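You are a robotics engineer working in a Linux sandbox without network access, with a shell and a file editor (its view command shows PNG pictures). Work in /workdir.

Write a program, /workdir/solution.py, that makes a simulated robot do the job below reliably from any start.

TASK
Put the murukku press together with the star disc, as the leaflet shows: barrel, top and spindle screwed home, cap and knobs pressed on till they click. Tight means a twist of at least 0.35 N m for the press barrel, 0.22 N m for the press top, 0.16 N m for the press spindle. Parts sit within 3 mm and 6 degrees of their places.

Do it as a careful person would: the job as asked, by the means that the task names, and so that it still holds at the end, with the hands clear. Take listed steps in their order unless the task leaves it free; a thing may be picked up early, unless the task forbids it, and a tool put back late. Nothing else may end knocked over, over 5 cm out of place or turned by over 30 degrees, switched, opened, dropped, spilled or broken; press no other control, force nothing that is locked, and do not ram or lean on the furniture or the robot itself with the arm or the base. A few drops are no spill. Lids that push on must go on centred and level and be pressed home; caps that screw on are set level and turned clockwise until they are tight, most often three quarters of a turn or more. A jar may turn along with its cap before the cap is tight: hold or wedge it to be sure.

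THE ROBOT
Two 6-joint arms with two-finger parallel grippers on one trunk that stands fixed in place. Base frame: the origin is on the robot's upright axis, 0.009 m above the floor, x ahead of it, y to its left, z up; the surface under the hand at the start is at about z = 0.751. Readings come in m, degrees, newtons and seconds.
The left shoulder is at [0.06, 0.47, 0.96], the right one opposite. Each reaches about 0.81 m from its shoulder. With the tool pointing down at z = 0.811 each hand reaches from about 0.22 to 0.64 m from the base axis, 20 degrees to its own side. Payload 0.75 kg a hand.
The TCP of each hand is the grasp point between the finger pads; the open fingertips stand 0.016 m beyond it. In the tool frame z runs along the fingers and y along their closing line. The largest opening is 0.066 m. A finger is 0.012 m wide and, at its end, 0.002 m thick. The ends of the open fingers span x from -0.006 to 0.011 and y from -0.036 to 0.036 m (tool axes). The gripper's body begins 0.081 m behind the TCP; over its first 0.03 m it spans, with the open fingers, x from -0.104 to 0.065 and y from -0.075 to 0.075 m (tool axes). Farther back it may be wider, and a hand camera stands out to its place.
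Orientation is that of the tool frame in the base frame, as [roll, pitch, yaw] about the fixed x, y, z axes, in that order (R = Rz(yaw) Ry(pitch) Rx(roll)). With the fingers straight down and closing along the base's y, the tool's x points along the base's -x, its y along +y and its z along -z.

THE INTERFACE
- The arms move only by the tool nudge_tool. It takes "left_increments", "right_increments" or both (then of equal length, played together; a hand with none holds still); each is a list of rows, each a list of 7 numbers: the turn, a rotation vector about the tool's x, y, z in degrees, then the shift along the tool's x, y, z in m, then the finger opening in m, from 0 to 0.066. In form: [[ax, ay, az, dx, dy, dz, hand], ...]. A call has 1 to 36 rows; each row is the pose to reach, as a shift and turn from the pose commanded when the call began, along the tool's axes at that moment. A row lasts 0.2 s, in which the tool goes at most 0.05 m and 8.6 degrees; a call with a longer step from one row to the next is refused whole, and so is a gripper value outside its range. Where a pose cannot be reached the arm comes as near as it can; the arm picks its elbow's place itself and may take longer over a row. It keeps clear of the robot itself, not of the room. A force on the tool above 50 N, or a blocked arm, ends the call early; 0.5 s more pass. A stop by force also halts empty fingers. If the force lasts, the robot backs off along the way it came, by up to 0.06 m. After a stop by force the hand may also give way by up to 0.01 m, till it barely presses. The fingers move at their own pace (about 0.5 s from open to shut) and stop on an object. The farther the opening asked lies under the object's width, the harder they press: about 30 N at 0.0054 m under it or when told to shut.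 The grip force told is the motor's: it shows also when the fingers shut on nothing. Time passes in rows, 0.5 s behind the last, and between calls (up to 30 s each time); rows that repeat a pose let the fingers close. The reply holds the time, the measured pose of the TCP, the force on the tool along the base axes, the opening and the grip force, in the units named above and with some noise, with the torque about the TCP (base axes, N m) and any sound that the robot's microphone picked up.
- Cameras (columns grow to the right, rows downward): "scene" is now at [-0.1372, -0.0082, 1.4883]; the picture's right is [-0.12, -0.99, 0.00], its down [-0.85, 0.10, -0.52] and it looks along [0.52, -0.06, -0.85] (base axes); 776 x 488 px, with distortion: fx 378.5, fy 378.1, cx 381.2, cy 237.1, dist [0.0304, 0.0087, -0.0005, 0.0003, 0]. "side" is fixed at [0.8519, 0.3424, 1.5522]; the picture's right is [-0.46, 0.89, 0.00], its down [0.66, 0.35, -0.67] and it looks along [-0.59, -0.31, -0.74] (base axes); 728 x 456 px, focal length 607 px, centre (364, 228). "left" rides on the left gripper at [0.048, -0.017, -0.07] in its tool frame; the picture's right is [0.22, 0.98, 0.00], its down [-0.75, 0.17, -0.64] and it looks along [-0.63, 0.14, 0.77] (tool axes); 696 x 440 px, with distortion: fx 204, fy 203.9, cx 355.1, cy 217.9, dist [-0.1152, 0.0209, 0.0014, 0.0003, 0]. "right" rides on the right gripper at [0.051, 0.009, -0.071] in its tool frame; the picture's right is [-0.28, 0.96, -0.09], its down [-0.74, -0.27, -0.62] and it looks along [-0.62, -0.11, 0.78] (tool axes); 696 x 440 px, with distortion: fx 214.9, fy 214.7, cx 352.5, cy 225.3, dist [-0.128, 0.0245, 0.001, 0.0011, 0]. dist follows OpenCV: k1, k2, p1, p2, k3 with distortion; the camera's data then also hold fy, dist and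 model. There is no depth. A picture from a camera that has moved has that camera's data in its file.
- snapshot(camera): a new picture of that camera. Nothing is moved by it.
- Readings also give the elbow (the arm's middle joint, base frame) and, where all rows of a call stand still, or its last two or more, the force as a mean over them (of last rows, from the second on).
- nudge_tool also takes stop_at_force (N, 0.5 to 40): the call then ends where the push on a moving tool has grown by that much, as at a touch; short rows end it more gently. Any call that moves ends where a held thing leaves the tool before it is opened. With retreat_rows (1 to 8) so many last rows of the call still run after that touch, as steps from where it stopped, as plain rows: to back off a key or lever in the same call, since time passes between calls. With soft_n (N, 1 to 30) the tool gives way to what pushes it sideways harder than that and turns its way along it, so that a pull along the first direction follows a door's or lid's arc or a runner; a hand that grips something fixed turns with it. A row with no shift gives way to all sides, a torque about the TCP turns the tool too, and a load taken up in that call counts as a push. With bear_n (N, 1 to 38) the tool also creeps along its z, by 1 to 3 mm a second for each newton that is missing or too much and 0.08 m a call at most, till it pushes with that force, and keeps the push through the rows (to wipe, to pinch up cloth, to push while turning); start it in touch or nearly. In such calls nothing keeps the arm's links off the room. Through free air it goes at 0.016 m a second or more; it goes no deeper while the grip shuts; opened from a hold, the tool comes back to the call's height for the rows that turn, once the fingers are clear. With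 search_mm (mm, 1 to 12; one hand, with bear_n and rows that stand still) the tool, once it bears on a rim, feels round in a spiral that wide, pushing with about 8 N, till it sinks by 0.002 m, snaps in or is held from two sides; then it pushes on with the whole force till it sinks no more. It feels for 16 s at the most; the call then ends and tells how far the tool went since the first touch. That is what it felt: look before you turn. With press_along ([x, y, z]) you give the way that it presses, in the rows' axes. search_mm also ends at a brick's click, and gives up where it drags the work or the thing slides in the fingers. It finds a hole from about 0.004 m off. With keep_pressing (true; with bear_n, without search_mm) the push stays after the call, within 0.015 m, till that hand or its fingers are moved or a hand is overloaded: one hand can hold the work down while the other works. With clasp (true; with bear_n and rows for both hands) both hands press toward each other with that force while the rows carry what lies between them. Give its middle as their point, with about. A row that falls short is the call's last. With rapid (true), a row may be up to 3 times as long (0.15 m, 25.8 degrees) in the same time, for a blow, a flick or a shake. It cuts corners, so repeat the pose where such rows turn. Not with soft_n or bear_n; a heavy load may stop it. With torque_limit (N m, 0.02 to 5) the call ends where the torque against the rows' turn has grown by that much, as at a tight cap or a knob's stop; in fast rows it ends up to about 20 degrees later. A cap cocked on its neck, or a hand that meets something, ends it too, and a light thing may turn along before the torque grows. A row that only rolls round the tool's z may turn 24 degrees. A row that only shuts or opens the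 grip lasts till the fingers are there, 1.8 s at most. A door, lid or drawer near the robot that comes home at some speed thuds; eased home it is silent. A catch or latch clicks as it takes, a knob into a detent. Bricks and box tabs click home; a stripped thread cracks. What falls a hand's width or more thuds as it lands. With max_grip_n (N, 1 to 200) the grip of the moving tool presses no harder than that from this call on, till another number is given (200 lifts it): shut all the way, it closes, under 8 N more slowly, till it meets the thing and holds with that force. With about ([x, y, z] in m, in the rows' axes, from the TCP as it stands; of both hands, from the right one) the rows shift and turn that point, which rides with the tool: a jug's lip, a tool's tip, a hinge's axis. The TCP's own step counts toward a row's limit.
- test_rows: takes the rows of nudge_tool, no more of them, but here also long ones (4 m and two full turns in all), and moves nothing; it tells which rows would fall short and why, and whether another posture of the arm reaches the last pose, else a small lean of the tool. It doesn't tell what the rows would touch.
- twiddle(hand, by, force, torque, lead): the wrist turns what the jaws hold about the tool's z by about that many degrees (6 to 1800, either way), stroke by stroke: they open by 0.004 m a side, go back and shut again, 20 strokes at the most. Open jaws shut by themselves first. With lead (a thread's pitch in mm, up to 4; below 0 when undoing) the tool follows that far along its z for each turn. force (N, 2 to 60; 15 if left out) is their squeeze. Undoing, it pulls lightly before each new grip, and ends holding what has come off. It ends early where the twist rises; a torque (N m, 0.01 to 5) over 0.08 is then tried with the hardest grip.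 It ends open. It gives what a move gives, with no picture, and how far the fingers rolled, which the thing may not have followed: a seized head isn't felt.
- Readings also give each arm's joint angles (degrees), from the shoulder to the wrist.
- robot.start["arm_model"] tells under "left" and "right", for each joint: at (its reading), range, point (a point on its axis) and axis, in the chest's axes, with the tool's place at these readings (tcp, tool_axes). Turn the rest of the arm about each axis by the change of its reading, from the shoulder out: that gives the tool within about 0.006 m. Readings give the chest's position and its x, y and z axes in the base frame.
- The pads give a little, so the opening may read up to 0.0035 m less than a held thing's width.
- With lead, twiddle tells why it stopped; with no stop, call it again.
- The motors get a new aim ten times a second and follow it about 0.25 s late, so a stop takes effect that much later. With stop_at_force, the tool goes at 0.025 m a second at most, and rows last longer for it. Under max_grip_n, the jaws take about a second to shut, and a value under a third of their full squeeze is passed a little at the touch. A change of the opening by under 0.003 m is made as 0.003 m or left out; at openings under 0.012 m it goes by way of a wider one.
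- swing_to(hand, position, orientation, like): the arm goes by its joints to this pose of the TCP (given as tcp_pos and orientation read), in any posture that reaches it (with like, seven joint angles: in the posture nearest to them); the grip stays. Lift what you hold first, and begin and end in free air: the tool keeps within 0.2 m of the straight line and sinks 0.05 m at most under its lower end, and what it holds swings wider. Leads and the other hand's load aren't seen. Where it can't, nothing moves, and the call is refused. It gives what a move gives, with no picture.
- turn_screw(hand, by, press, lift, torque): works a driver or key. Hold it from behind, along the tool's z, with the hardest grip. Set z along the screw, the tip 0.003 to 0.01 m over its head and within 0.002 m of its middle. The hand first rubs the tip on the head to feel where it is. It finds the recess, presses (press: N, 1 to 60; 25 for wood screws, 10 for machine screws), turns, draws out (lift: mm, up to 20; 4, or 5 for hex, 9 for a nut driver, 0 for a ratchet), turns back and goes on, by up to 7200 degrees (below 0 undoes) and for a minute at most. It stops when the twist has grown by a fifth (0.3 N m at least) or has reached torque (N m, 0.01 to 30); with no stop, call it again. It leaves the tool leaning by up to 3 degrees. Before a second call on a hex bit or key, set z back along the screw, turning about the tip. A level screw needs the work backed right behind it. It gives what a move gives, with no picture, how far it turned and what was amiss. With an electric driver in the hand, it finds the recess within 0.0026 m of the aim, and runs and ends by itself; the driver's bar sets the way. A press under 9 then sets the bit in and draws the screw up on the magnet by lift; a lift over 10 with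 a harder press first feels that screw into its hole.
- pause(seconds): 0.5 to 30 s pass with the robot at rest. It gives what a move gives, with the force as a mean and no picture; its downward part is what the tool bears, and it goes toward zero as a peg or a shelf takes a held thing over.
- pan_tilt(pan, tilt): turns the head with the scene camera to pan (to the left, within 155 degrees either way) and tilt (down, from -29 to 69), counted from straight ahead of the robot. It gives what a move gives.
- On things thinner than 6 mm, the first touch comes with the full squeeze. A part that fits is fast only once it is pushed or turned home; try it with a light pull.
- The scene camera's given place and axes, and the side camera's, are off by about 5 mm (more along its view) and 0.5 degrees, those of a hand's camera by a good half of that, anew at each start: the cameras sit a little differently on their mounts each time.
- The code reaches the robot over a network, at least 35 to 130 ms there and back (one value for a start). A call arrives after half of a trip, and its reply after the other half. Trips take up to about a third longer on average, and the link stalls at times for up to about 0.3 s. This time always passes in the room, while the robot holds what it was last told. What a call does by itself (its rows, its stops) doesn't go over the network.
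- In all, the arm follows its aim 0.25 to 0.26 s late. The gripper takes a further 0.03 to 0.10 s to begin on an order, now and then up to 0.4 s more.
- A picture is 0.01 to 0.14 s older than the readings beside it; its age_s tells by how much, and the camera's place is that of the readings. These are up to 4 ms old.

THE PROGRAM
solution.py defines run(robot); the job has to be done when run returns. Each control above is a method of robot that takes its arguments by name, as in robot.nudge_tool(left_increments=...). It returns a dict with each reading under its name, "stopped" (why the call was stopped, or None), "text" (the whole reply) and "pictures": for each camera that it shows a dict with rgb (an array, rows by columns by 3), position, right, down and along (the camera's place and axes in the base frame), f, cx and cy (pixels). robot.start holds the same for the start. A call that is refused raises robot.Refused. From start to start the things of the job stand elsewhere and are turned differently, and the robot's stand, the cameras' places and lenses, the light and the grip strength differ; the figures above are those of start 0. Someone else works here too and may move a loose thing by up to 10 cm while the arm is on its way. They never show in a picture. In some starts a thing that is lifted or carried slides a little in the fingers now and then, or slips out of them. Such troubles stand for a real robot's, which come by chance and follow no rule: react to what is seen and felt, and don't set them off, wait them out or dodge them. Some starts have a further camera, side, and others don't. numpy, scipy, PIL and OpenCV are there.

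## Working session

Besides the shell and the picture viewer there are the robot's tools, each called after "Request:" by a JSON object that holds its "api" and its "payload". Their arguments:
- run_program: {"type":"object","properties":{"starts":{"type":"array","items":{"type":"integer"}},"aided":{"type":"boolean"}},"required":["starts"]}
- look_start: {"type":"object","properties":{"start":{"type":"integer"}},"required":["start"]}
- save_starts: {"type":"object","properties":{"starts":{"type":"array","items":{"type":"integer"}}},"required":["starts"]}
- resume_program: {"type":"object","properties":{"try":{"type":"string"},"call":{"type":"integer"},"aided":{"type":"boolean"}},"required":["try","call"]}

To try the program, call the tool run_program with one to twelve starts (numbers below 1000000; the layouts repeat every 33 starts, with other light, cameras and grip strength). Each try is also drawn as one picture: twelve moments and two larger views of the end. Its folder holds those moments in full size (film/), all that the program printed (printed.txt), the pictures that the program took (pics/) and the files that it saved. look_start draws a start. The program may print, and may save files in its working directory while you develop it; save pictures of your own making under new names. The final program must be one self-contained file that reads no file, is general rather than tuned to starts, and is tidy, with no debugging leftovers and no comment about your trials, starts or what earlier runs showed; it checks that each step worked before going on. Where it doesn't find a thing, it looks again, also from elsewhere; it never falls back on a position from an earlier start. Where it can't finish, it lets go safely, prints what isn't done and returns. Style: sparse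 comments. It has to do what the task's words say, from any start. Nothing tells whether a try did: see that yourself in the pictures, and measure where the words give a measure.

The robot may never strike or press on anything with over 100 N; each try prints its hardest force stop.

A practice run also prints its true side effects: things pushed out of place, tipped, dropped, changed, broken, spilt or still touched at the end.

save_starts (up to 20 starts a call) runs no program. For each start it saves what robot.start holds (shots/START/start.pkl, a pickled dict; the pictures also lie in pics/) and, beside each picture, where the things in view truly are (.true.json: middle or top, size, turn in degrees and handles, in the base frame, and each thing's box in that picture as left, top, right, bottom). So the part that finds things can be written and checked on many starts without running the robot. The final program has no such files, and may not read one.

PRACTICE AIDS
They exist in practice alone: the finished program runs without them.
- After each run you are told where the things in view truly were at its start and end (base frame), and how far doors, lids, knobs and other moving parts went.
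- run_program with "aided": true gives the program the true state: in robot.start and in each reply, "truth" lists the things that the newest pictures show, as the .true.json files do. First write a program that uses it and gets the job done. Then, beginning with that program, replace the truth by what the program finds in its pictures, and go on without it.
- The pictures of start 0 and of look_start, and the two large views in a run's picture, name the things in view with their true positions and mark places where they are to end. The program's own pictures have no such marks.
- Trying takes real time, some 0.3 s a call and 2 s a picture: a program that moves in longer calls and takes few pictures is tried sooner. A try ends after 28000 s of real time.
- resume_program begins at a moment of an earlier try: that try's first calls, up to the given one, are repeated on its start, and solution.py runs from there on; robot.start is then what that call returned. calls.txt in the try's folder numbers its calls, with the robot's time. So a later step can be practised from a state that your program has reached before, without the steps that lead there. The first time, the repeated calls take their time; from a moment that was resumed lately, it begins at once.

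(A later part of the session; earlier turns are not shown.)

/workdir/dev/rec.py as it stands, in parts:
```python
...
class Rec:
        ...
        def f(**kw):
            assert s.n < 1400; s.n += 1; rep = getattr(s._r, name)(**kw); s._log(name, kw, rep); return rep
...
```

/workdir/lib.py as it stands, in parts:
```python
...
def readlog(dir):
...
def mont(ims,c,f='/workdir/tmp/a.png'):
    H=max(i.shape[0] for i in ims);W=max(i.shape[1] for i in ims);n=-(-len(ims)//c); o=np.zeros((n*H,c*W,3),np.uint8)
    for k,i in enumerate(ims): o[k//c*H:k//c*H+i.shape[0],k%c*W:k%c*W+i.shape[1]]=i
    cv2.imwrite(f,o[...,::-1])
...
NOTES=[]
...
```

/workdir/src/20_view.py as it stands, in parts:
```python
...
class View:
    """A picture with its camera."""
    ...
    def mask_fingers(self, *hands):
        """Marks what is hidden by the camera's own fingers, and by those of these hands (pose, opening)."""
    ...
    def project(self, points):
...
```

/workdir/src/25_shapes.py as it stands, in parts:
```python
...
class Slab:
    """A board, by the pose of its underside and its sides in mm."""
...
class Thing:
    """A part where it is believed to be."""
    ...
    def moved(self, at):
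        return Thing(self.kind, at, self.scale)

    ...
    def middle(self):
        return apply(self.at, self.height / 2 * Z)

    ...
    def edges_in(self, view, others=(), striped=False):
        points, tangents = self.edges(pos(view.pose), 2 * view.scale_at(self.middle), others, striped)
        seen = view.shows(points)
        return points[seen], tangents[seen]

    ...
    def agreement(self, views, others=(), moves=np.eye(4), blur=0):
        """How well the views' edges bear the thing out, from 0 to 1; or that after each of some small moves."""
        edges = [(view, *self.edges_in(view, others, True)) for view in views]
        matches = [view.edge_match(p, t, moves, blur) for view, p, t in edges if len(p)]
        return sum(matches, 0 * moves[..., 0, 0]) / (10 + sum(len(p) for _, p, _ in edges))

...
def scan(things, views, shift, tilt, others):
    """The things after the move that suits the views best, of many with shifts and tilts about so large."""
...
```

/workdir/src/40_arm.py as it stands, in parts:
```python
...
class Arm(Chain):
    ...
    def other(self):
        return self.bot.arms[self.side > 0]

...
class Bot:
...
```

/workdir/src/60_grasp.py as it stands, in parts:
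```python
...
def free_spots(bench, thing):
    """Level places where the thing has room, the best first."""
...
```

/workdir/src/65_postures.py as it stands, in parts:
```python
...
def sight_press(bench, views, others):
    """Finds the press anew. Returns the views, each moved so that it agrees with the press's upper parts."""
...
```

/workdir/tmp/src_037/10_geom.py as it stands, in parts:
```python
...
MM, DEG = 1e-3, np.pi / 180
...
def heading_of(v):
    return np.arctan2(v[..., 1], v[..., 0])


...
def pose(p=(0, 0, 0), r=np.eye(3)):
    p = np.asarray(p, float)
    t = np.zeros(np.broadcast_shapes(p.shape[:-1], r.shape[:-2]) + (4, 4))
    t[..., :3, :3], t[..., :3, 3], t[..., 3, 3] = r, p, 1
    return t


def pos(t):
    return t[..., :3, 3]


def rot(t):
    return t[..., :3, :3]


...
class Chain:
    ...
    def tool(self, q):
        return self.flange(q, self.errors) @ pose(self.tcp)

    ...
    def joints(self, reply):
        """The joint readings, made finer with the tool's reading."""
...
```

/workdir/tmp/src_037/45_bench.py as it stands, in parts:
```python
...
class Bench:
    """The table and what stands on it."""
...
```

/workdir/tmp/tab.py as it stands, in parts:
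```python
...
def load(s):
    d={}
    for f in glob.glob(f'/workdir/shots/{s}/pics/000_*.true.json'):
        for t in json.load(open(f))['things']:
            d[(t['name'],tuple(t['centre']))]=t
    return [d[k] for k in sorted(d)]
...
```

Request:
{"api": "run_program", "payload": {"starts": [2,3,4,5,7,8,9,10,11,12], "aided": true}}

```text
start 2: the program ran to its end; ended at 1496 s after 941 calls; force stops 0; side effects: none; picture: runs/038_start2/film.png
truly, at the start (base frame, m): press stand middle [0.43, 0.033, 0.804], turned -79.0 degrees; star disc middle [0.346, 0.22, 0.786], turned -72.0 degrees; press piston middle [0.436, 0.278, 0.811], turned 55.0 degrees; cross handle middle [0.559, -0.28, 0.786], turned -8.0 degrees; press barrel middle [0.373, 0.413, 0.793], turned 32.0 degrees; press top middle [0.445, 0.168, 0.791], turned -19.0 degrees; press spindle middle [0.437, -0.359, 0.776], turned 157.0 degrees; spindle cap middle [0.344, -0.042, 0.772], turned 151.0 degrees; wooden knob middle [0.33, 0.07, 0.778], turned 172.0 degrees; wooden knob middle [0.561, -0.172, 0.786], turned -122.0 degrees; pinhole disc middle [0.334, 0.288, 0.786], turned -80.0 degrees; disc board middle [0.393, 0.225, 0.776], turned -80.0 degrees; ribbon disc middle [0.359, 0.145, 0.786], turned -80.0 degrees; murukku leaflet middle [0.607, 0.163, 0.899], turned -81.0 degrees; spindle board middle [0.483, -0.198, 0.785], turned -92.0 degrees
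truly, at the end (base frame, m): press stand middle [0.431, 0.033, 0.804], turned -84.0 degrees; star disc middle [0.432, 0.033, 0.83], turned 163.0 degrees; press piston middle [0.431, 0.032, 0.867], turned -46.0 degrees; cross handle middle [0.431, 0.033, 0.975], turned 30.0 degrees; press barrel middle [0.431, 0.033, 0.868], turned -116.0 degrees; press top middle [0.431, 0.033, 0.91], turned 44.0 degrees; press spindle middle [0.431, 0.033, 0.943], turned -149.0 degrees; spindle cap middle [0.431, 0.033, 0.982], turned 137.0 degrees; wooden knob middle [0.476, 0.058, 0.987], turned 88.0 degrees; wooden knob middle [0.386, 0.007, 0.987], turned -121.0 degrees; press lever middle [0.396, 0.69, 0.834], turned to -0.0 degrees (shut 0.0, open 140.0); press plate middle [0.361, 0.685, 0.8], turned to -0.0 degrees (shut 0.0, open 112.0); puri press middle [0.36, 0.686, 0.8], turned -83.0 degrees; pinhole disc middle [0.334, 0.288, 0.786], turned -80.0 degrees; disc board middle [0.393, 0.225, 0.776], turned -80.0 degrees
truly, parts that move: press lever turns from 0 (shut) to 140 (open) degrees: -0 at the start, -0 to -0 on the way, -0 at the end; press plate turns from 0 (shut) to 112 (open) degrees: -0 at the start, -0 to -0 on the way, -0 at the end

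start 3: the program ran to its end; ended at 1246 s after 968 calls; force stops 0; side effects: none; picture: runs/038_start3/film.png
truly, at the start (base frame, m): press stand middle [0.42, -0.052, 0.804], turned -89.0 degrees; star disc middle [0.381, 0.158, 0.783], turned 91.0 degrees; press piston middle [0.448, 0.165, 0.81], turned 83.0 degrees; cross handle middle [0.465, -0.248, 0.786], turned -30.0 degrees; press barrel middle [0.476, 0.314, 0.793], turned 139.0 degrees; press top middle [0.461, 0.077, 0.79], turned -162.0 degrees; press spindle middle [0.48, -0.204, 0.784], turned -59.0 degrees; spindle cap middle [0.308, 0.021, 0.772], turned 123.0 degrees; wooden knob middle [0.271, -0.349, 0.782], turned 179.0 degrees; wooden knob middle [0.317, -0.414, 0.777], turned -68.0 degrees; ribbon disc middle [0.377, 0.091, 0.783], turned -95.0 degrees; spindle board middle [0.401, -0.283, 0.785], turned -100.0 degrees; disc board middle [0.43, 0.16, 0.774], turned -95.0 degrees; pinhole disc middle [0.389, 0.236, 0.783], turned -95.0 degrees; murukku leaflet middle [0.618, 0.046, 0.899], turned -95.0 degrees
truly, at the end (base frame, m): press stand middle [0.421, -0.068, 0.804], turned -138.0 degrees; star disc middle [0.421, -0.068, 0.832], turned -50.0 degrees; press piston middle [0.421, -0.067, 0.87], turned 4.0 degrees; cross handle middle [0.465, -0.248, 0.786], turned -30.0 degrees; press barrel middle [0.421, -0.068, 0.871], turned -118.0 degrees; press top middle [0.421, -0.068, 0.913], turned 67.0 degrees; press spindle middle [0.48, -0.204, 0.784], turned -59.0 degrees; spindle cap middle [0.308, 0.021, 0.772], turned 123.0 degrees; wooden knob middle [0.271, -0.349, 0.782], turned 179.0 degrees; wooden knob middle [0.317, -0.414, 0.777],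 turned -68.0 degrees; press lever middle [0.539, 0.612, 0.833], turned to -0.0 degrees (shut 0.0, open 140.0); press plate middle [0.505, 0.62, 0.799], turned to -0.0 degrees (shut 0.0, open 112.0); bottle cap middle [0.515, -0.559, 0.784], turned 13.0 degrees; puri press middle [0.505, 0.622, 0.8], turned -107.0 degrees; spindle board middle [0.401, -0.283, 0.785], turned -100.0 degrees; pinhole disc middle [0.389, 0.236, 0.783], turned -95.0 degrees
truly, parts that move: press lever turns from 0 (shut) to 140 (open) degrees: -0 at the start, -0 to -0 on the way, -0 at the end; press plate turns from 0 (shut) to 112 (open) degrees: -0 at the start, -0 to -0 on the way, -0 at the end
spindle: it is not to be seen
spindle: it is not to be seen
spindle: it is not to be seen
spindle: it is not to be seen
spindle: it is not to be seen
spindle: it is not to be seen
spindle: it is not to be seen

start 4: the program ran to its end; ended at 1874 s after 1400 calls; force stops 1, the hardest at 50 N; side effects: none; picture: runs/038_start4/film.png
truly, at the start (base frame, m): press stand middle [0.511, -0.148, 0.803], turned -79.0 degrees; star disc middle [0.422, 0.064, 0.783], turned 106.0 degrees; press piston middle [0.487, 0.082, 0.809], turned 101.0 degrees; cross handle middle [0.515, -0.405, 0.784], turned 167.0 degrees; press barrel middle [0.477, 0.157, 0.8], turned 101.0 degrees; press top middle [0.537, -0.005, 0.789], turned 39.0 degrees; press spindle middle [0.443, -0.359, 0.78], turned -156.0 degrees; spindle cap middle [0.555, -0.524, 0.77], turned -141.0 degrees; wooden knob middle [0.494, -0.353, 0.788], turned 158.0 degrees; wooden knob middle [0.482, -0.316, 0.784], turned 3.0 degrees; ribbon disc middle [0.431, -0.015, 0.783], turned -83.0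 degrees; pinhole disc middle [0.412, 0.148, 0.783], turned -83.0 degrees; disc board middle [0.469, 0.072, 0.773], turned -83.0 degrees; spindle board middle [0.537, -0.356, 0.783], turned -74.0 degrees; murukku leaflet middle [0.686, 0.012, 0.897], turned -82.0 degrees
truly, at the end (base frame, m): press stand middle [0.428, -0.134, 0.803], turned -57.0 degrees; star disc middle [0.428, -0.133, 0.83], turned 122.0 degrees; press piston middle [0.428, -0.133, 0.868], turned 160.0 degrees; cross handle middle [0.428, -0.134, 0.98], turned -151.0 degrees; press barrel middle [0.428, -0.134, 0.869], turned 100.0 degrees; press top middle [0.428, -0.134, 0.912], turned 78.0 degrees; press spindle middle [0.428, -0.134, 0.946], turned 149.0 degrees; spindle cap middle [0.428, -0.134, 0.987], turned -152.0 degrees; wooden knob middle [0.475, -0.108, 0.992], turned 92.0 degrees; wooden knob middle [0.381, -0.159, 0.993], turned 146.0 degrees; press lever middle [0.47, 0.538, 0.832], turned to -0.0 degrees (shut 0.0, open 140.0); press plate middle [0.44, 0.555, 0.798], turned to -0.0 degrees (shut 0.0, open 112.0); ribbon disc middle [0.431, -0.015, 0.783], turned -83.0 degrees; puri press middle [0.44, 0.557, 0.798], turned -121.0 degrees; spindle board middle [0.537, -0.356, 0.783], turned -74.0 degrees; disc board middle [0.469, 0.072, 0.773], turned -83.0 degrees
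truly, parts that move: press lever turns from 0 (shut) to 140 (open) degrees: -0 at the start, -0 to -0 on the way, -0 at the end; press plate turns from 0 (shut) to 112 (open) degrees: -0 at the start, -0 to -0 on the way, -0 at the end
knob: it does not go in
knob: it does not go in
knob: it did not click

start 5: the program ran to its end; ended at 2039 s after 1400 calls; force stops 3, the hardest at 63 N; side effects: none; picture: runs/038_start5/film.png
truly, at the start (base frame, m): press stand middle [0.455, -0.081, 0.803], turned -90.0 degrees; star disc middle [0.38, 0.109, 0.786], turned 83.0 degrees; press piston middle [0.475, 0.105, 0.809], turned 77.0 degrees; cross handle middle [0.626, -0.399, 0.778], turned 94.0 degrees; press barrel middle [0.488, 0.269, 0.792], turned 28.0 degrees; press top middle [0.464, 0.042, 0.79], turned 127.0 degrees; press spindle middle [0.358, -0.117, 0.776], turned -152.0 degrees; spindle cap middle [0.354, -0.046, 0.773], turned -21.0 degrees; wooden knob middle [0.39, -0.277, 0.78], turned -136.0 degrees; wooden knob middle [0.507, -0.192, 0.778], turned 112.0 degrees; pinhole disc middle [0.364, 0.182, 0.786], turned -82.0 degrees; ribbon disc middle [0.386, 0.036, 0.786], turned -82.0 degrees; disc board middle [0.423, 0.116, 0.776], turned -82.0 degrees; spindle board middle [0.487, -0.323, 0.785], turned -86.0 degrees; murukku leaflet middle [0.632, 0.047, 0.9], turned -82.0 degrees
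truly, at the end (base frame, m): press stand middle [0.453, -0.094, 0.803], turned -133.0 degrees; star disc middle [0.452, -0.095, 0.829], turned 65.0 degrees; press piston middle [0.453, -0.094, 0.864], turned 2.0 degrees; cross handle middle [0.453, -0.094, 0.968], turned 29.0 degrees; press barrel middle [0.453, -0.094, 0.865], turned 32.0 degrees; press top middle [0.453, -0.094, 0.904], turned 39.0 degrees; press spindle middle [0.453, -0.094, 0.936], turned -151.0 degrees; spindle cap middle [0.453, -0.094, 0.974], turned 21.0 degrees; wooden knob middle [0.383, -0.263, 0.778], turned 124.0 degrees; wooden knob middle [0.496, -0.07, 0.979], turned -114.0 degrees; spindle board middle [0.492, -0.319, 0.785], turned -88.0 degrees; press lever middle [0.403, 0.603, 0.835], turned to -0.0 degrees (shut 0.0, open 140.0); press plate middle [0.387, 0.572, 0.8], turned to -0.0 degrees (shut 0.0, open 112.0); ribbon disc middle [0.386, 0.036, 0.786], turned -82.0 degrees; puri press middle [0.385, 0.572, 0.801], turned -30.0 degrees; disc board middle [0.422, 0.116, 0.776], turned -82.0 degrees
truly, parts that move: press lever turns from 0 (shut) to 140 (open) degrees: -0 at the start, -0 to -0 on the way, -0 at the end; press plate turns from 0 (shut) to 112 (open) degrees: -0 at the start, -0 to -0 on the way, -0 at the end
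spindle: it does not go in
cap: it did not click
cap: it did not click
cap: it did not click

start 7: the program ran to its end; ended at 1399 s after 997 calls; force stops 0; side effects: mp cap is still touched; picture: runs/038_start7/film.png
truly, at the start (base frame, m): press stand middle [0.432, -0.031, 0.791], turned -77.0 degrees; star disc middle [0.361, 0.181, 0.771], turned -59.0 degrees; press piston middle [0.474, 0.244, 0.797], turned -28.0 degrees; cross handle middle [0.411, -0.419, 0.77], turned -82.0 degrees; press barrel middle [0.454, 0.327, 0.783], turned 105.0 degrees; press top middle [0.466, 0.114, 0.777], turned -97.0 degrees; press spindle middle [0.552, -0.31, 0.766], turned -83.0 degrees; spindle cap middle [0.339, -0.378, 0.759], turned -96.0 degrees; wooden knob middle [0.434, -0.171, 0.772], turned -38.0 degrees; wooden knob middle [0.366, -0.327, 0.772], turned -88.0 degrees; ribbon disc middle [0.37, 0.112, 0.771], turned -87.0 degrees; disc board middle [0.413, 0.188, 0.762], turned -87.0 degrees; pinhole disc middle [0.361, 0.259, 0.771], turned -87.0 degrees; murukku leaflet middle [0.619, 0.101, 0.886], turned -88.0 degrees; spindle board middle [0.446, -0.268, 0.772], turned -85.0 degrees
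truly, at the end (base frame, m): press stand middle [0.422, -0.052, 0.791], turned -156.0 degrees; star disc middle [0.423, -0.052, 0.817], turned -58.0 degrees; press piston middle [0.423, -0.052, 0.854], turned -146.0 degrees; cross handle middle [0.422, -0.052, 0.961], turned -155.0 degrees; press barrel middle [0.422, -0.052, 0.855], turned 64.0 degrees; press top middle [0.422, -0.052, 0.896], turned -101.0 degrees; press spindle middle [0.422, -0.052, 0.928], turned 90.0 degrees; spindle cap middle [0.421, -0.054, 0.997], turned 173.0 degrees; wooden knob middle [0.434, -0.171, 0.772], turned -38.0 degrees; wooden knob middle [0.366, -0.327, 0.772], turned -88.0 degrees; ribbon disc middle [0.37, 0.112, 0.771], turned -87.0 degrees; murukku leaflet middle [0.619, 0.101, 0.886], turned -88.0 degrees; spindle board middle [0.446, -0.268, 0.772], turned -85.0 degrees; press lever middle [0.45, 0.638, 0.821], turned to -0.0 degrees (shut 0.0, open 140.0); disc board middle [0.413, 0.188, 0.762], turned -87.0 degrees; press plate middle [0.419, 0.653, 0.787], turned to -0.0 degrees (shut 0.0, open 112.0)
truly, parts that move: press lever turns from 0 (shut) to 140 (open) degrees: -0 at the start, -0 to -0 on the way, -0 at the end; press plate turns from 0 (shut) to 112 (open) degrees: -0 at the start, -0 to -0 on the way, -0 at the end
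top: it does not sit in its place
cap: it keeps slipping in the fingers
cap: there is no room to set it down
cap: there is no room to set it down
cap: there is no room to set it down
cap: there is no room to set it down
cap: there is no room to set it down
cap: there is no room to set it down

start 8: the program ran to its end; ended at 1044 s after 590 calls; force stops 0; side effects: none; picture: runs/038_start8/film.png
truly, at the start (base frame, m): press stand middle [0.388, -0.134, 0.79], turned -87.0 degrees; star disc middle [0.363, 0.091, 0.771], turned 78.0 degrees; press piston middle [0.477, 0.105, 0.796], turned -35.0 degrees; cross handle middle [0.369, -0.475, 0.772], turned -68.0 degrees; press barrel middle [0.466, 0.252, 0.779], turned 165.0 degrees; press top middle [0.437, 0.024, 0.776], turned 55.0 degrees; press spindle middle [0.377, -0.287, 0.77], turned -104.0 degrees; spindle cap middle [0.255, -0.251, 0.758], turned -67.0 degrees; wooden knob middle [0.272, -0.135, 0.764], turned -131.0 degrees; wooden knob middle [0.302, -0.378, 0.772], turned 25.0 degrees; ribbon disc middle [0.349, 0.019, 0.771], turned -101.0 degrees; pinhole disc middle [0.377, 0.17, 0.771], turned -101.0 degrees; disc board middle [0.415, 0.085, 0.761], turned -101.0 degrees; spindle board middle [0.357, -0.36, 0.771], turned -111.0 degrees; murukku leaflet middle [0.598, -0.041, 0.885], turned -101.0 degrees; big kneading bowl middle [0.69, -0.376, 0.812], turned -101.0 degrees
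truly, at the end (base frame, m): press stand middle [0.386, -0.132, 0.79], turned 88.0 degrees; star disc middle [0.387, -0.133, 0.817], turned 168.0 degrees; press piston middle [0.386, -0.133, 0.854], turned 114.0 degrees; cross handle middle [0.369, -0.475, 0.772], turned -68.0 degrees; press barrel middle [0.386, -0.132, 0.856], turned -107.0 degrees; press top middle [0.386, -0.132, 0.897], turned -72.0 degrees; press spindle middle [0.386, -0.132, 0.93], turned -178.0 degrees; spindle cap middle [0.255, -0.251, 0.758], turned -67.0 degrees; wooden knob middle [0.272, -0.135, 0.764], turned -131.0 degrees; wooden knob middle [0.302, -0.378, 0.772], turned 25.0 degrees; spindle board middle [0.357, -0.36, 0.771], turned -111.0 degrees; press lever middle [0.561, 0.508, 0.82], turned to -0.0 degrees (shut 0.0, open 140.0); bottle cap middle [0.436, -0.642, 0.771], turned -19.0 degrees; press plate middle [0.539, 0.536, 0.786], turned to -0.0 degrees (shut 0.0, open 112.0); puri press middle [0.539, 0.537, 0.786], turned -143.0 degrees
truly, parts that move: press lever turns from 0 (shut) to 140 (open) degrees: -0 at the start, -0 to -0 on the way, -0 at the end; press plate turns from 0 (shut) to 112 (open) degrees: -0 at the start, -0 to -0 on the way, -0 at the end
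handle: no hand can take hold of it
handle: no hand can take hold of it
handle: no hand can take hold of it
handle: no hand can take hold of it
handle: no hand can take hold of it
handle: no hand can take hold of it
handle: no hand can take hold of it

start 9: the program ran to its end; ended at 1504 s after 1046 calls; force stops 0; side effects: none; picture: runs/038_start9/film.png
truly, at the start (base frame, m): press stand middle [0.47, -0.009, 0.791], turned -98.0 degrees; star disc middle [0.41, 0.216, 0.772], turned 77.0 degrees; press piston middle [0.51, 0.37, 0.79], turned -142.0 degrees; cross handle middle [0.558, -0.348, 0.765], turned 57.0 degrees; press barrel middle [0.494, 0.233, 0.788], turned 25.0 degrees; press top middle [0.506, 0.124, 0.777], turned -124.0 degrees; press spindle middle [0.381, -0.386, 0.763], turned -145.0 degrees; spindle cap middle [0.342, -0.303, 0.759], turned -131.0 degrees; wooden knob middle [0.339, 0.01, 0.765], turned -1.0 degrees; wooden knob middle [0.59, -0.139, 0.764], turned 59.0 degrees; ribbon disc middle [0.408, 0.131, 0.771], turned -90.0 degrees; disc board middle [0.458, 0.215, 0.762], turned -90.0 degrees; pinhole disc middle [0.407, 0.298, 0.772], turned -90.0 degrees; spindle board middle [0.461, -0.215, 0.772], turned -90.0 degrees; murukku leaflet middle [0.655, 0.118, 0.886], turned -90.0 degrees
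truly, at the end (base frame, m): press stand middle [0.487, -0.031, 0.791], turned -143.0 degrees; star disc middle [0.486, -0.031, 0.819], turned -62.0 degrees; press piston middle [0.487, -0.031, 0.857], turned 125.0 degrees; cross handle middle [0.487, -0.031, 0.968], turned 18.0 degrees; press barrel middle [0.487, -0.031, 0.858], turned -174.0 degrees; press top middle [0.487, -0.031, 0.9], turned 80.0 degrees; press spindle middle [0.487, -0.031, 0.934], turned -38.0 degrees; spindle cap middle [0.487, -0.031, 0.974], turned -41.0 degrees; wooden knob middle [0.538, -0.015, 0.98], turned 107.0 degrees; wooden knob middle [0.436, -0.048, 0.98], turned -57.0 degrees; press lever middle [0.515, 0.675, 0.821], turned to -0.0 degrees (shut 0.0, open 140.0); pinhole disc middle [0.407, 0.298, 0.772], turned -90.0 degrees; press plate middle [0.48, 0.681, 0.786], turned to -0.0 degrees (shut 0.0, open 112.0); puri press middle [0.48, 0.682, 0.787], turned -102.0 degrees; bottle cap middle [0.617, -0.484, 0.771], turned -71.0 degrees
truly, parts that move: press lever turns from 0 (shut) to 140 (open) degrees: -0 at the start, -0 to -0 on the way, -0 at the end; press plate turns from 0 (shut) to 112 (open) degrees: -0 at the start, -0 to -0 on the way, -0 at the end
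barrel: the fingers did not close on it
piston: stopped (left hand): the held thing left the tool; the commanded pose is now the measured one

start 10: the program ran to its end; ended at 1729 s after 1400 calls; force stops 0; side effects: mp spindle is still touched; picture: runs/038_start10/film.png
truly, at the start (base frame, m): press stand middle [0.508, 0.048, 0.803], turned -98.0 degrees; star disc middle [0.4, 0.248, 0.785], turned -73.0 degrees; press piston middle [0.482, 0.266, 0.81], turned -87.0 degrees; cross handle middle [0.629, -0.203, 0.785], turned 6.0 degrees; press barrel middle [0.398, 0.413, 0.792], turned 6.0 degrees; press top middle [0.489, 0.2, 0.79], turned -130.0 degrees; press spindle middle [0.455, -0.268, 0.775], turned -114.0 degrees; spindle cap middle [0.512, -0.363, 0.771], turned 59.0 degrees; wooden knob middle [0.424, -0.114, 0.777], turned 35.0 degrees; wooden knob middle [0.558, -0.238, 0.785], turned -16.0 degrees; pinhole disc middle [0.389, 0.323, 0.785], turned -78.0 degrees; spindle board middle [0.556, -0.152, 0.784], turned -88.0 degrees; ribbon disc middle [0.422, 0.176, 0.785], turned -78.0 degrees; disc board middle [0.453, 0.259, 0.775], turned -78.0 degrees; murukku leaflet middle [0.666, 0.206, 0.898], turned -78.0 degrees
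truly, at the end (base frame, m): press stand middle [0.493, 0.067, 0.803], turned -121.0 degrees; star disc middle [0.494, 0.067, 0.829], turned 147.0 degrees; press piston middle [0.494, 0.066, 0.866], turned 167.0 degrees; cross handle middle [0.629, -0.203, 0.785], turned 6.0 degrees; press barrel middle [0.493, 0.067, 0.867], turned -65.0 degrees; press top middle [0.493, 0.067, 0.908], turned -18.0 degrees; press spindle middle [0.493, 0.067, 0.965], turned -158.0 degrees; spindle cap middle [0.512, -0.363, 0.771], turned 59.0 degrees; wooden knob middle [0.424, -0.114, 0.777], turned 35.0 degrees; wooden knob middle [0.558, -0.236, 0.784], turned 73.0 degrees; ribbon disc middle [0.422, 0.175, 0.785], turned -78.0 degrees; disc board middle [0.453, 0.259, 0.775], turned -78.0 degrees; murukku leaflet middle [0.666, 0.206, 0.898], turned -78.0 degrees; pinhole disc middle [0.39, 0.322, 0.785], turned -78.0 degrees; spindle board middle [0.556, -0.152, 0.784], turned -88.0 degrees; flowered water bottle middle [0.881, 0.182, 0.902], turned -73.0 degrees
truly, parts that move: press lever turns from 0 (shut) to 140 (open) degrees: -0 at the start, -0 to -0 on the way, -0 at the end; press plate turns from 0 (shut) to 112 (open) degrees: -0 at the start, -0 to -0 on the way, -0 at the end
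spindle: it does not go in
spindle: it does not go in
spindle: it does not go in

start 11: the program ran to its end; ended at 1200 s after 753 calls; force stops 0; side effects: none; picture: runs/038_start11/film.png
truly, at the start (base frame, m): press stand middle [0.42, 0.08, 0.795], turned -80.0 degrees; star disc middle [0.303, 0.298, 0.772], turned -83.0 degrees; press piston middle [0.306, 0.066, 0.793], turned 177.0 degrees; cross handle middle [0.484, -0.248, 0.775], turned -164.0 degrees; press barrel middle [0.368, 0.435, 0.787], turned 75.0 degrees; press top middle [0.394, 0.226, 0.779], turned 173.0 degrees; press spindle middle [0.548, -0.067, 0.767], turned 108.0 degrees; spindle cap middle [0.574, -0.132, 0.76], turned -170.0 degrees; wooden knob middle [0.583, -0.183, 0.766], turned -20.0 degrees; wooden knob middle [0.453, -0.195, 0.774], turned -14.0 degrees; spindle board middle [0.441, -0.137, 0.774], turned -80.0 degrees; ribbon disc middle [0.319, 0.218, 0.772], turned -82.0 degrees; disc board middle [0.357, 0.302, 0.762], turned -82.0 degrees; pinhole disc middle [0.296, 0.371, 0.772], turned -82.0 degrees; murukku leaflet middle [0.581, 0.228, 0.886], turned -80.0 degrees
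truly, at the end (base frame, m): press stand middle [0.419, 0.081, 0.795], turned -81.0 degrees; star disc middle [0.42, 0.08, 0.824], turned 145.0 degrees; press piston middle [0.419, 0.081, 0.865], turned 134.0 degrees; cross handle middle [0.419, 0.08, 0.984], turned 172.0 degrees; press barrel middle [0.419, 0.081, 0.866], turned 18.0 degrees; press top middle [0.419, 0.081, 0.911], turned 152.0 degrees; press spindle middle [0.419, 0.081, 0.947], turned 51.0 degrees; spindle cap middle [0.419, 0.081, 0.99], turned -107.0 degrees; wooden knob middle [0.476, 0.073, 0.996], turned -98.0 degrees; wooden knob middle [0.363, 0.088, 0.996], turned -145.0 degrees; pinhole disc middle [0.296, 0.371, 0.772], turned -82.0 degrees; press lever middle [0.344, 0.719, 0.821], turned to -0.0 degrees (shut 0.0, open 140.0); press plate middle [0.319, 0.743, 0.787], turned to -0.0 degrees (shut 0.0, open 112.0); disc board middle [0.357, 0.302, 0.762], turned -82.0 degrees; puri press middle [0.319, 0.744, 0.788], turned -135.0 degrees; ribbon disc middle [0.319, 0.218, 0.772], turned -82.0 degrees
truly, parts that move: press lever turns from 0 (shut) to 140 (open) degrees: -0 at the start, -0 to -0 on the way, -0 at the end; press plate turns from 0 (shut) to 112 (open) degrees: -0 at the start, -0 to -0 on the way, -0 at the end

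start 12: the program ran to its end; ended at 975 s after 757 calls; force stops 0; side effects: mp spindle is still touched; picture: runs/038_start12/film.png
truly, at the start (base frame, m): press stand middle [0.435, 0.034, 0.807], turned -92.0 degrees; star disc middle [0.362, 0.245, 0.787], turned -91.0 degrees; press piston middle [0.43, 0.309, 0.814], turned 137.0 degrees; cross handle middle [0.383, -0.169, 0.787], turned -110.0 degrees; press barrel middle [0.358, 0.401, 0.796], turned 147.0 degrees; press top middle [0.447, 0.17, 0.793], turned -68.0 degrees; press spindle middle [0.484, -0.099, 0.787], turned -50.0 degrees; spindle cap middle [0.528, -0.072, 0.783], turned 119.0 degrees; wooden knob middle [0.627, -0.228, 0.78], turned 156.0 degrees; wooden knob middle [0.508, -0.28, 0.788], turned -172.0 degrees; spindle board middle [0.49, -0.187, 0.788], turned -81.0 degrees; ribbon disc middle [0.37, 0.172, 0.787], turned -86.0 degrees; pinhole disc middle [0.359, 0.325, 0.787], turned -86.0 degrees; disc board middle [0.417, 0.252, 0.777], turned -86.0 degrees; murukku leaflet middle [0.629, 0.172, 0.901], turned -84.0 degrees
truly, at the end (base frame, m): press stand middle [0.432, 0.04, 0.807], turned -121.0 degrees; star disc middle [0.432, 0.04, 0.835], turned 107.0 degrees; press piston middle [0.432, 0.04, 0.874], turned 175.0 degrees; cross handle middle [0.383, -0.169, 0.787], turned -110.0 degrees; press barrel middle [0.432, 0.04, 0.875], turned 151.0 degrees; press top middle [0.432, 0.04, 0.918], turned 73.0 degrees; press spindle middle [0.411, 0.022, 1.1], turned -144.0 degrees; spindle cap middle [0.528, -0.072, 0.783], turned 119.0 degrees; wooden knob middle [0.627, -0.228, 0.78], turned 156.0 degrees; wooden knob middle [0.507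, -0.28, 0.788], turned -172.0 degrees; pinhole disc middle [0.359, 0.325, 0.787], turned -86.0 degrees; press lever middle [0.432, 0.721, 0.836], turned to -0.0 degrees (shut 0.0, open 140.0); press plate middle [0.397, 0.723, 0.802], turned to -0.0 degrees (shut 0.0, open 112.0); ribbon disc middle [0.37, 0.172, 0.787], turned -86.0 degrees; puri press middle [0.396, 0.724, 0.802], turned -96.0 degrees; murukku leaflet middle [0.629, 0.172, 0.901], turned -84.0 degrees
truly, parts that move: press lever turns from 0 (shut) to 140 (open) degrees: -0 at the start, -0 to -0 on the way, -0 at the end; press plate turns from 0 (shut) to 112 (open) degrees: -0 at the start, -0 to -0 on the way, -0 at the end
spindle: it does not go in
spindle: it does not go in
spindle: there is no room to set it down
spindle: there is no room to set it down
spindle: there is no room to set it down
spindle: there is no room to set it down
spindle: there is no room to set it down
```

```bash
cd /workdir; for s in 2 3 4 5 7 8 9 10 11 12; do echo $s $(grep MARK runs/038_start$s/out.txt | awk '{printf "%s ", $3} END{print "| real",$7,"cpu",$9,"mem",$11}') T $(grep TIGHT runs/038_start$s/out.txt | awk '{printf "%s ", $2}'); done; ./show 038_start3 'watch\|down' | awk '/==== spindle/,0' | cut -c1-120 | head -14;  ./show 038_start3 zz | head -8 | cut -c1-150
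```

```text
2 92 126 227 304 470 695 761 812 875 941 | real 3211 cpu 141 mem 317 T 0.547 0.428 0.242
3 243 274 430 488 629 | real 1779 cpu 115 mem 317 T 0.615 0.556
4 168 203 315 368 575 706 765 833 1301 | real 3821 cpu 205 mem 324 T 0.723 0.541 0.26
5 244 300 434 489 606 1019 1088 1330 1389 | real 4074 cpu 221 mem 317 T 0.699 0.428 0.27
7 92 131 276 504 642 887 932 | real 2474 cpu 158 mem 320 T 0.536 0.425 0.332
8 92 129 262 320 442 554 | real 2005 cpu 79 mem 334 T 0.713 0.395 0.343
9 92 123 305 483 600 814 866 910 984 1046 | real 2964 cpu 143 mem 322 T 0.637 0.509 0.156
10 240 270 389 524 650 | real 1760 cpu 124 mem 324 T 0.548 0.441
11 92 124 232 284 380 489 560 637 694 753 | real 2433 cpu 146 mem 317 T 0.598 0.554 0.369
12 92 123 229 277 410 | real 1314 cpu 67 mem 336 T 0.604 0.455
==== spindle
spindle 0.381
FOUND False 707
spindle 0.398
FOUND False 784
TROUBLE 784 it is not to be seen T [ 59 -136 -20] y-59 t84 S [421 -68] y-138
spindle 0.34
FOUND False 864
spindle 0.336
FOUND False 938
TROUBLE 938 it is not to be seen T [ 59 -136 -20] y-59 t84 S [421 -68] y-138
TROUBLE 944 it is not to be seen T [ 59 -136 -20] y-59 t84 S [421 -68] y-138
TROUBLE 950 it is not to be seen T [ 59 -136 -20] y-59 t84 S [421 -68] y-138
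TROUBLE 956 it is not to be seen T [ 59 -136 -20] y-59 t84 S [421 -68] y-138
## /workdir/runs/038_start3/out.txt
fits [331 149 181 404 304 434 444 428 265 351 319 342 389 266 346 15 37 56 73 46 50 35 47 126 64 163 185 186 261]
spindle 0.311
FOUND False 91
spindle 0.369
FOUND False 166
spindle 0.35
FOUND False 242
```

```bash
cd /workdir && ./show 038_start10 'watch\|down\|   press\|settled' | awk '/==== spindle/,0' | sed 's/ S \[.*//' | cut -c1-100 | grep -v 'likeliest [01] ' | head -42;  ./show 038_start12 'watch\|down\|   press\|settled\|likeliest' | awk '/==== spindle/,0' | sed 's/ S \[.*//'| cut -c1-100 | head -14
```

```text
==== spindle
 grasp 1.2 right (55 22 4) 50 False
spindle 0.378
FOUND False 730
spindle 0.413
FOUND True 804
 grasp 1.22 right (55 22 4) 50 False
 at [-0.3 -0.1 -0.4]
 grip 0.027
 load 822 [ 0.7 1.6 23.2] 1.52 T [ 2 1 183] y-124 t2
 load 825 [0.4 0.7 6.8] 0.171 T [ 1 1 166] y-124 t0
 load 834 [-0.2 0.3 2.1] 0.646 T [ 0 0 162] y-126 t0
 load 837 [-0.4 -0.3 2.1] 0.277 T [ 0 0 162] y-126 t0
 load 852 [-0. -0.4 2.1] 0.409 T [ 0 0 162] y-126 t0
 load 855 [-0.4 -0.4 2.4] 0.618 T [ 0 0 162] y-126 t0
 load 865 [-0.1 0.4 2.2] 1.08 T [ 0 -1 162] y-129 t0
 load 868 [-0.3 0.1 2.3] 0.179 T [ 0 0 162] y-129 t0
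 load 877 [-0.2 -0. 2.1] 0.0716 T [ 0 0 162] y-127 t0
 load 880 [-0.1 -0.1 2.1] 0.102 T [ 0 0 162] y-127 t0
 load 906 [-0.2 -0.3 2. ] 0.466 T [ 0 1 162] y-124 t0
 load 909 [-0.9 -0. 12.9] 0.566 T [ -1 -1 172] y-123 t1
 load 922 [0.1 0.4 2. ] 0.387 T [ 0 0 162] y-122 t0
 load 925 [0.1 0.3 3.8] 0.512 T [ 1 1 163] y-122 t1
 load 941 [-0.1 0.4 2.2] 1.21 T [ -1 1 162] y-121 t1
 load 944 [-1.4 0.9 6.7] 0.293 T [ -1 1 166] y-122 t0
 load 961 [ 0.3 -0.6 2. ] 0.392 T [ 1 0 162] y-120 t0
TROUBLE 961 it does not go in T [ 1 0 162] y-120 t0
 load 963 [ 0.3 -0.6 2. ] 0.392 T [ 1 0 162] y-120 t0
 grasp 1.11 right (55 22 4) 50 False
 at [-0.2 -0.4 0.2]
 grip 0.027
 load 996 [-1. 2.4 21.2] 2.27 T [ 0 2 180] y-117 t3
 load 999 [-0.5 1. 5.6] 0.208 T [ 0 1 165] y-117 t1
 load 1008 [-0.2 0.1 2.3] 0.324 T [ 0 0 162] y-118 t0
 load 1011 [-0.2 -0.5 2.3] 0.266 T [ 0 0 162] y-118 t0
 load 1028 [-0.3 -0.1 2.1] 0.0595 T [ 0 0 162] y-115 t0
 load 1031 [-0.2 -0.3 2.2] 0.318 T [ 0 0 162] y-115 t0
 load 1050 [ 0.1 -0.7 2.3] 2.61 T [ 0 2 162] y-116 t2
 load 1053 [0.3 0.2 6.3] 0.312 T [ 1 0 166] y-117 t1
 load 1063 [ 0.1 -0.5 2.2] 0.851 T [ 0 1 162] y-116 t1
 load 1066 [0.1 0.1 3.9] 0.4 T [ 0 1 163] y-117 t0
 load 1078 [-0.5 -1. 2.4] 1.25 T [ 0 -1 162] y-117 t2
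==== spindle
 grasp 1.29 right (55 22 4) 50 False
 at [-0.3 -0. -0.3]
 grip -0.0818
 load 430 [-0.9 -0.5 23. ] 2.35 T [ 0 2 191] y-117 t1
 load 433 [-0.6 2. 7.8] 1.62 T [ -1 2 176] y-117 t1
 load 449 [ 0.3 -1.1 -0.9] 1 T [ 1 0 166] y-115 t0
 load 453 [-0.5 2.9 10.9] 2.45 T [ -1 2 179] y-114 t2
 load 469 [ 0.1 -0.9 -0.9] 0.546 T [ 0 1 167] y-116 t0
 load 473 [ 0.2 3.1 10.7] 3.25 T [ 0 2 179] y-116 t3
 load 482 [ 0.4 -1.1 -0.4] 1.39 T [ 0 0 166] y-117 t0
 load 486 [0.8 3.1 6.8] 1.96 T [ 0 2 175] y-116 t2
 load 502 [ 0.1 -0.5 -0.9] 0.269 T [ 0 0 167] y-113 t0
 load 506 [-0.2 3. 7.5] 3.32 T [ -1 1 175] y-113 t3
```

```bash
cd /workdir && cat >> lib.py <<'EOF'
class FR:
    Refused=KeyError; n=0
    def __init__(s,st): s.start=st
def marked(d,n=None,upto=None):
    """the bench at the last mark up to call n, arms as at call n"""
    L=readlog('runs/'+d); st=dict(L[0][3]); n=n or L[-1][0]
    for c,p in st['pictures'].items(): p['rgb']=cv2.imread(p['file'])[...,::-1]
    m=max(k for k in (int(f.split('_')[-1][:-4]) for f in _g.glob('runs/%s/mark_*.pkl'%d)) if k<=n); S=pickle.load(open('runs/%s/mark_%d.pkl'%(d,m),'rb'))
    b=Bench(Bot(FR(st))); b.level,b.scale,b.card,b.front=S[2:6]; b.unseen=0; b.L=L
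    b.press,b.loose=[[Thing(*t) for t in l] for l in S[6:8]]; b.boards=[Slab(*x) for x in S[8]]
    b.bot.reply=dict([l[3] for l in L if l[0]<=n and 'left_joint angles' in l[3]][-1])
    for a,e in zip(b.bot.arms,S[9]):
        vars(a.eye).update(e.pop('eye')); vars(a).update(e); a.q=a.joints(b.bot.reply)
        def sw(g,a=a): a.q=g
        a.swing=sw; a.grip=lambda o,a=a:b.bot.reply.__setitem__(a.name+'_opening',o)
    return b
def views_at(b,lo,hi):
    V=[]; ch={a.name:a for a in b.bot.arms}
    for n,name,kw,r in b.L:
        if 'left_joint angles' in r: last=r
        if name=='snapshot' and lo<=n<=hi and kw['camera'] in ch:
            c=kw['camera']; p=r['pictures'][c]; a=ch[c]; v=View(dict(p,rgb=cv2.imread(p['file'])[...,::-1]),a,a.joints(last),last[c+'_opening']); v.mask_fingers((a.other.tool(a.other.joints(last)),last[a.other.name+'_opening'])); v.n=n; v.truth=r.get('truth'); V.append(v)
    return V
def crop(v,p,k=2,n=300,things=()):
    u=v.project(np.array(p)); M=np.array([[k,0,n/2-k*u[0]],[0,k,n/2-k*u[1]]]); im=cv2.warpAffine(v.rgb,M,(n,n))
    for t in things:
        for q in (v.project(t.edges_in(v,[o for o in things if o is not t])[0])*k+M[:,2]).round().astype(int): cv2.circle(im,tuple(q.tolist()),0,(255,0,0))
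    return im
def true_at(b,name,n):
    for l in b.L[::-1]:
        T=[t for t in l[3].get('truth') or [] if name in t['name']]
        if l[0]<=n and T: return T
EOF
cat > tmp/c3.py <<'EOF'
from lib import *
for s,k in((12,'spindle'),(7,'cap'),(10,'spindle'),(8,'handle'),(2,'cap')):
    b=marked('038_start%d'%s); t=Thing(k,pose(),b.scale)
    print(s,len(free_spots(b,t)),pos(b.front),heading_of(rot(b.front)[:,0])/DEG,pos(b.card),[x.middle[:2] for x in b.boards])
EOF
./py tmp/c3.py; ./show 038_start7 'watch\|down\|   press\|settled' | awk '/==== cap/,0' | sed 's/ S \[.*//'| cut -c1-100 | head -14
```

```text
12 5 [0.31 0.02 0.77] 5.816928441146973 [0.52 0.17 0.76] [array([0.41, 0.26]), array([ 0.49, -0.19])]
7 18 [ 0.29 -0.05  0.75] 2.032882499087088 [0.52 0.08 0.76] [array([0.41, 0.18]), array([ 0.44, -0.27])]
10 4 [0.37 0.01 0.76] 11.767314195666405 [0.57 0.18 0.76] [array([0.45, 0.25]), array([ 0.55, -0.16])]
8 2 [ 0.25 -0.09  0.75] -10.3370944930814 [ 0.5  -0.02  0.76] [array([0.41, 0.08]), array([ 0.36, -0.36])]
2 22 [ 0.3  -0.    0.76] 8.738354537383229 [0.51 0.15 0.76] [array([0.4 , 0.22]), array([ 0.49, -0.2 ])]
==== cap
 grasp 1.02 right (7 17.6 3) 20 False
 likeliest 0 0.616 0.616 0.623 [-0.5 0.3 -0.1]
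 likeliest 0 0.686 0.686 0.694 [-0. 0.2 -0.2]
 at [ 0. -0.1 0.6]
 grip 0.301
 likeliest 1 0.53 0.599 0.504 [-0.8 -0.3 -0.6]
 load 953 [-1.4 -1.7 24.1] 11 T [ -1 -1 206] y-173 t1
 likeliest 4 0.373 0.528 0.195 [ 2.6 -0.3 -0.1]
 load 962 [ 3.8 0.4 24.4] 12.8 T [ -1 0 206] y149 t12
 likeliest 5 0.449 0.53 0.517 [-1.8 -1. 1. ]
 load 971 [-1.7 -2.6 24.9] 17.9 T [ -2 -1 206] y173 t7
TROUBLE 971 it keeps slipping in the fingers T [ -2 -1 206] y173 t7
 say('====', kind); Fitting(bench, kind).carry_out(); mark(bench, kind) File "solution.py", line 207
```

```bash
cd /workdir && cat > tmp/c4.py <<'EOF'
from lib import *
b=marked('038_start7',953); R=views_at(b,950,953); T=true_at(b,'spindle cap',953)[0]; S=true_at(b,'press stand',953)[0]
t=Thing('cap',pose(),b.scale); t=t.moved(pose(b.press[0].middle+np.subtract(T['centre'],S['centre'])-t.middle))
V=sight_press(b,R,[t]); print(NOTES[-1]); ims=[]
for W in (R,V):
    f=scan([t],W,2*MM,0,b.press)[0]; g=scan([t],W,2*MM,5*DEG,b.press)[0]; print('%.2f %.2f %.0f'%(f.agreement(W),g.agreement(W),g.tilt/DEG),[scan([t],[v],2*MM,0,b.press)[0].agreement([v]) for v in W])
    ims+=[crop(v,t.middle-.015*Z,2,380,[f]+b.press[-3:]) for v in W]
mont(ims,4)
EOF
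./py tmp/c4.py
```

```text
('   press', np.float64(0.34392382809643385), np.float64(0.3443073877241571), 2, array([0.16, 0.32]), array([0.35, 1.19]))
0.45 0.54 14 [np.float64(0.6076303395448903), np.float64(0.6832315001906982)]
0.54 0.61 11 [np.float64(0.6133085030013229), np.float64(0.6837605029160783)]
```

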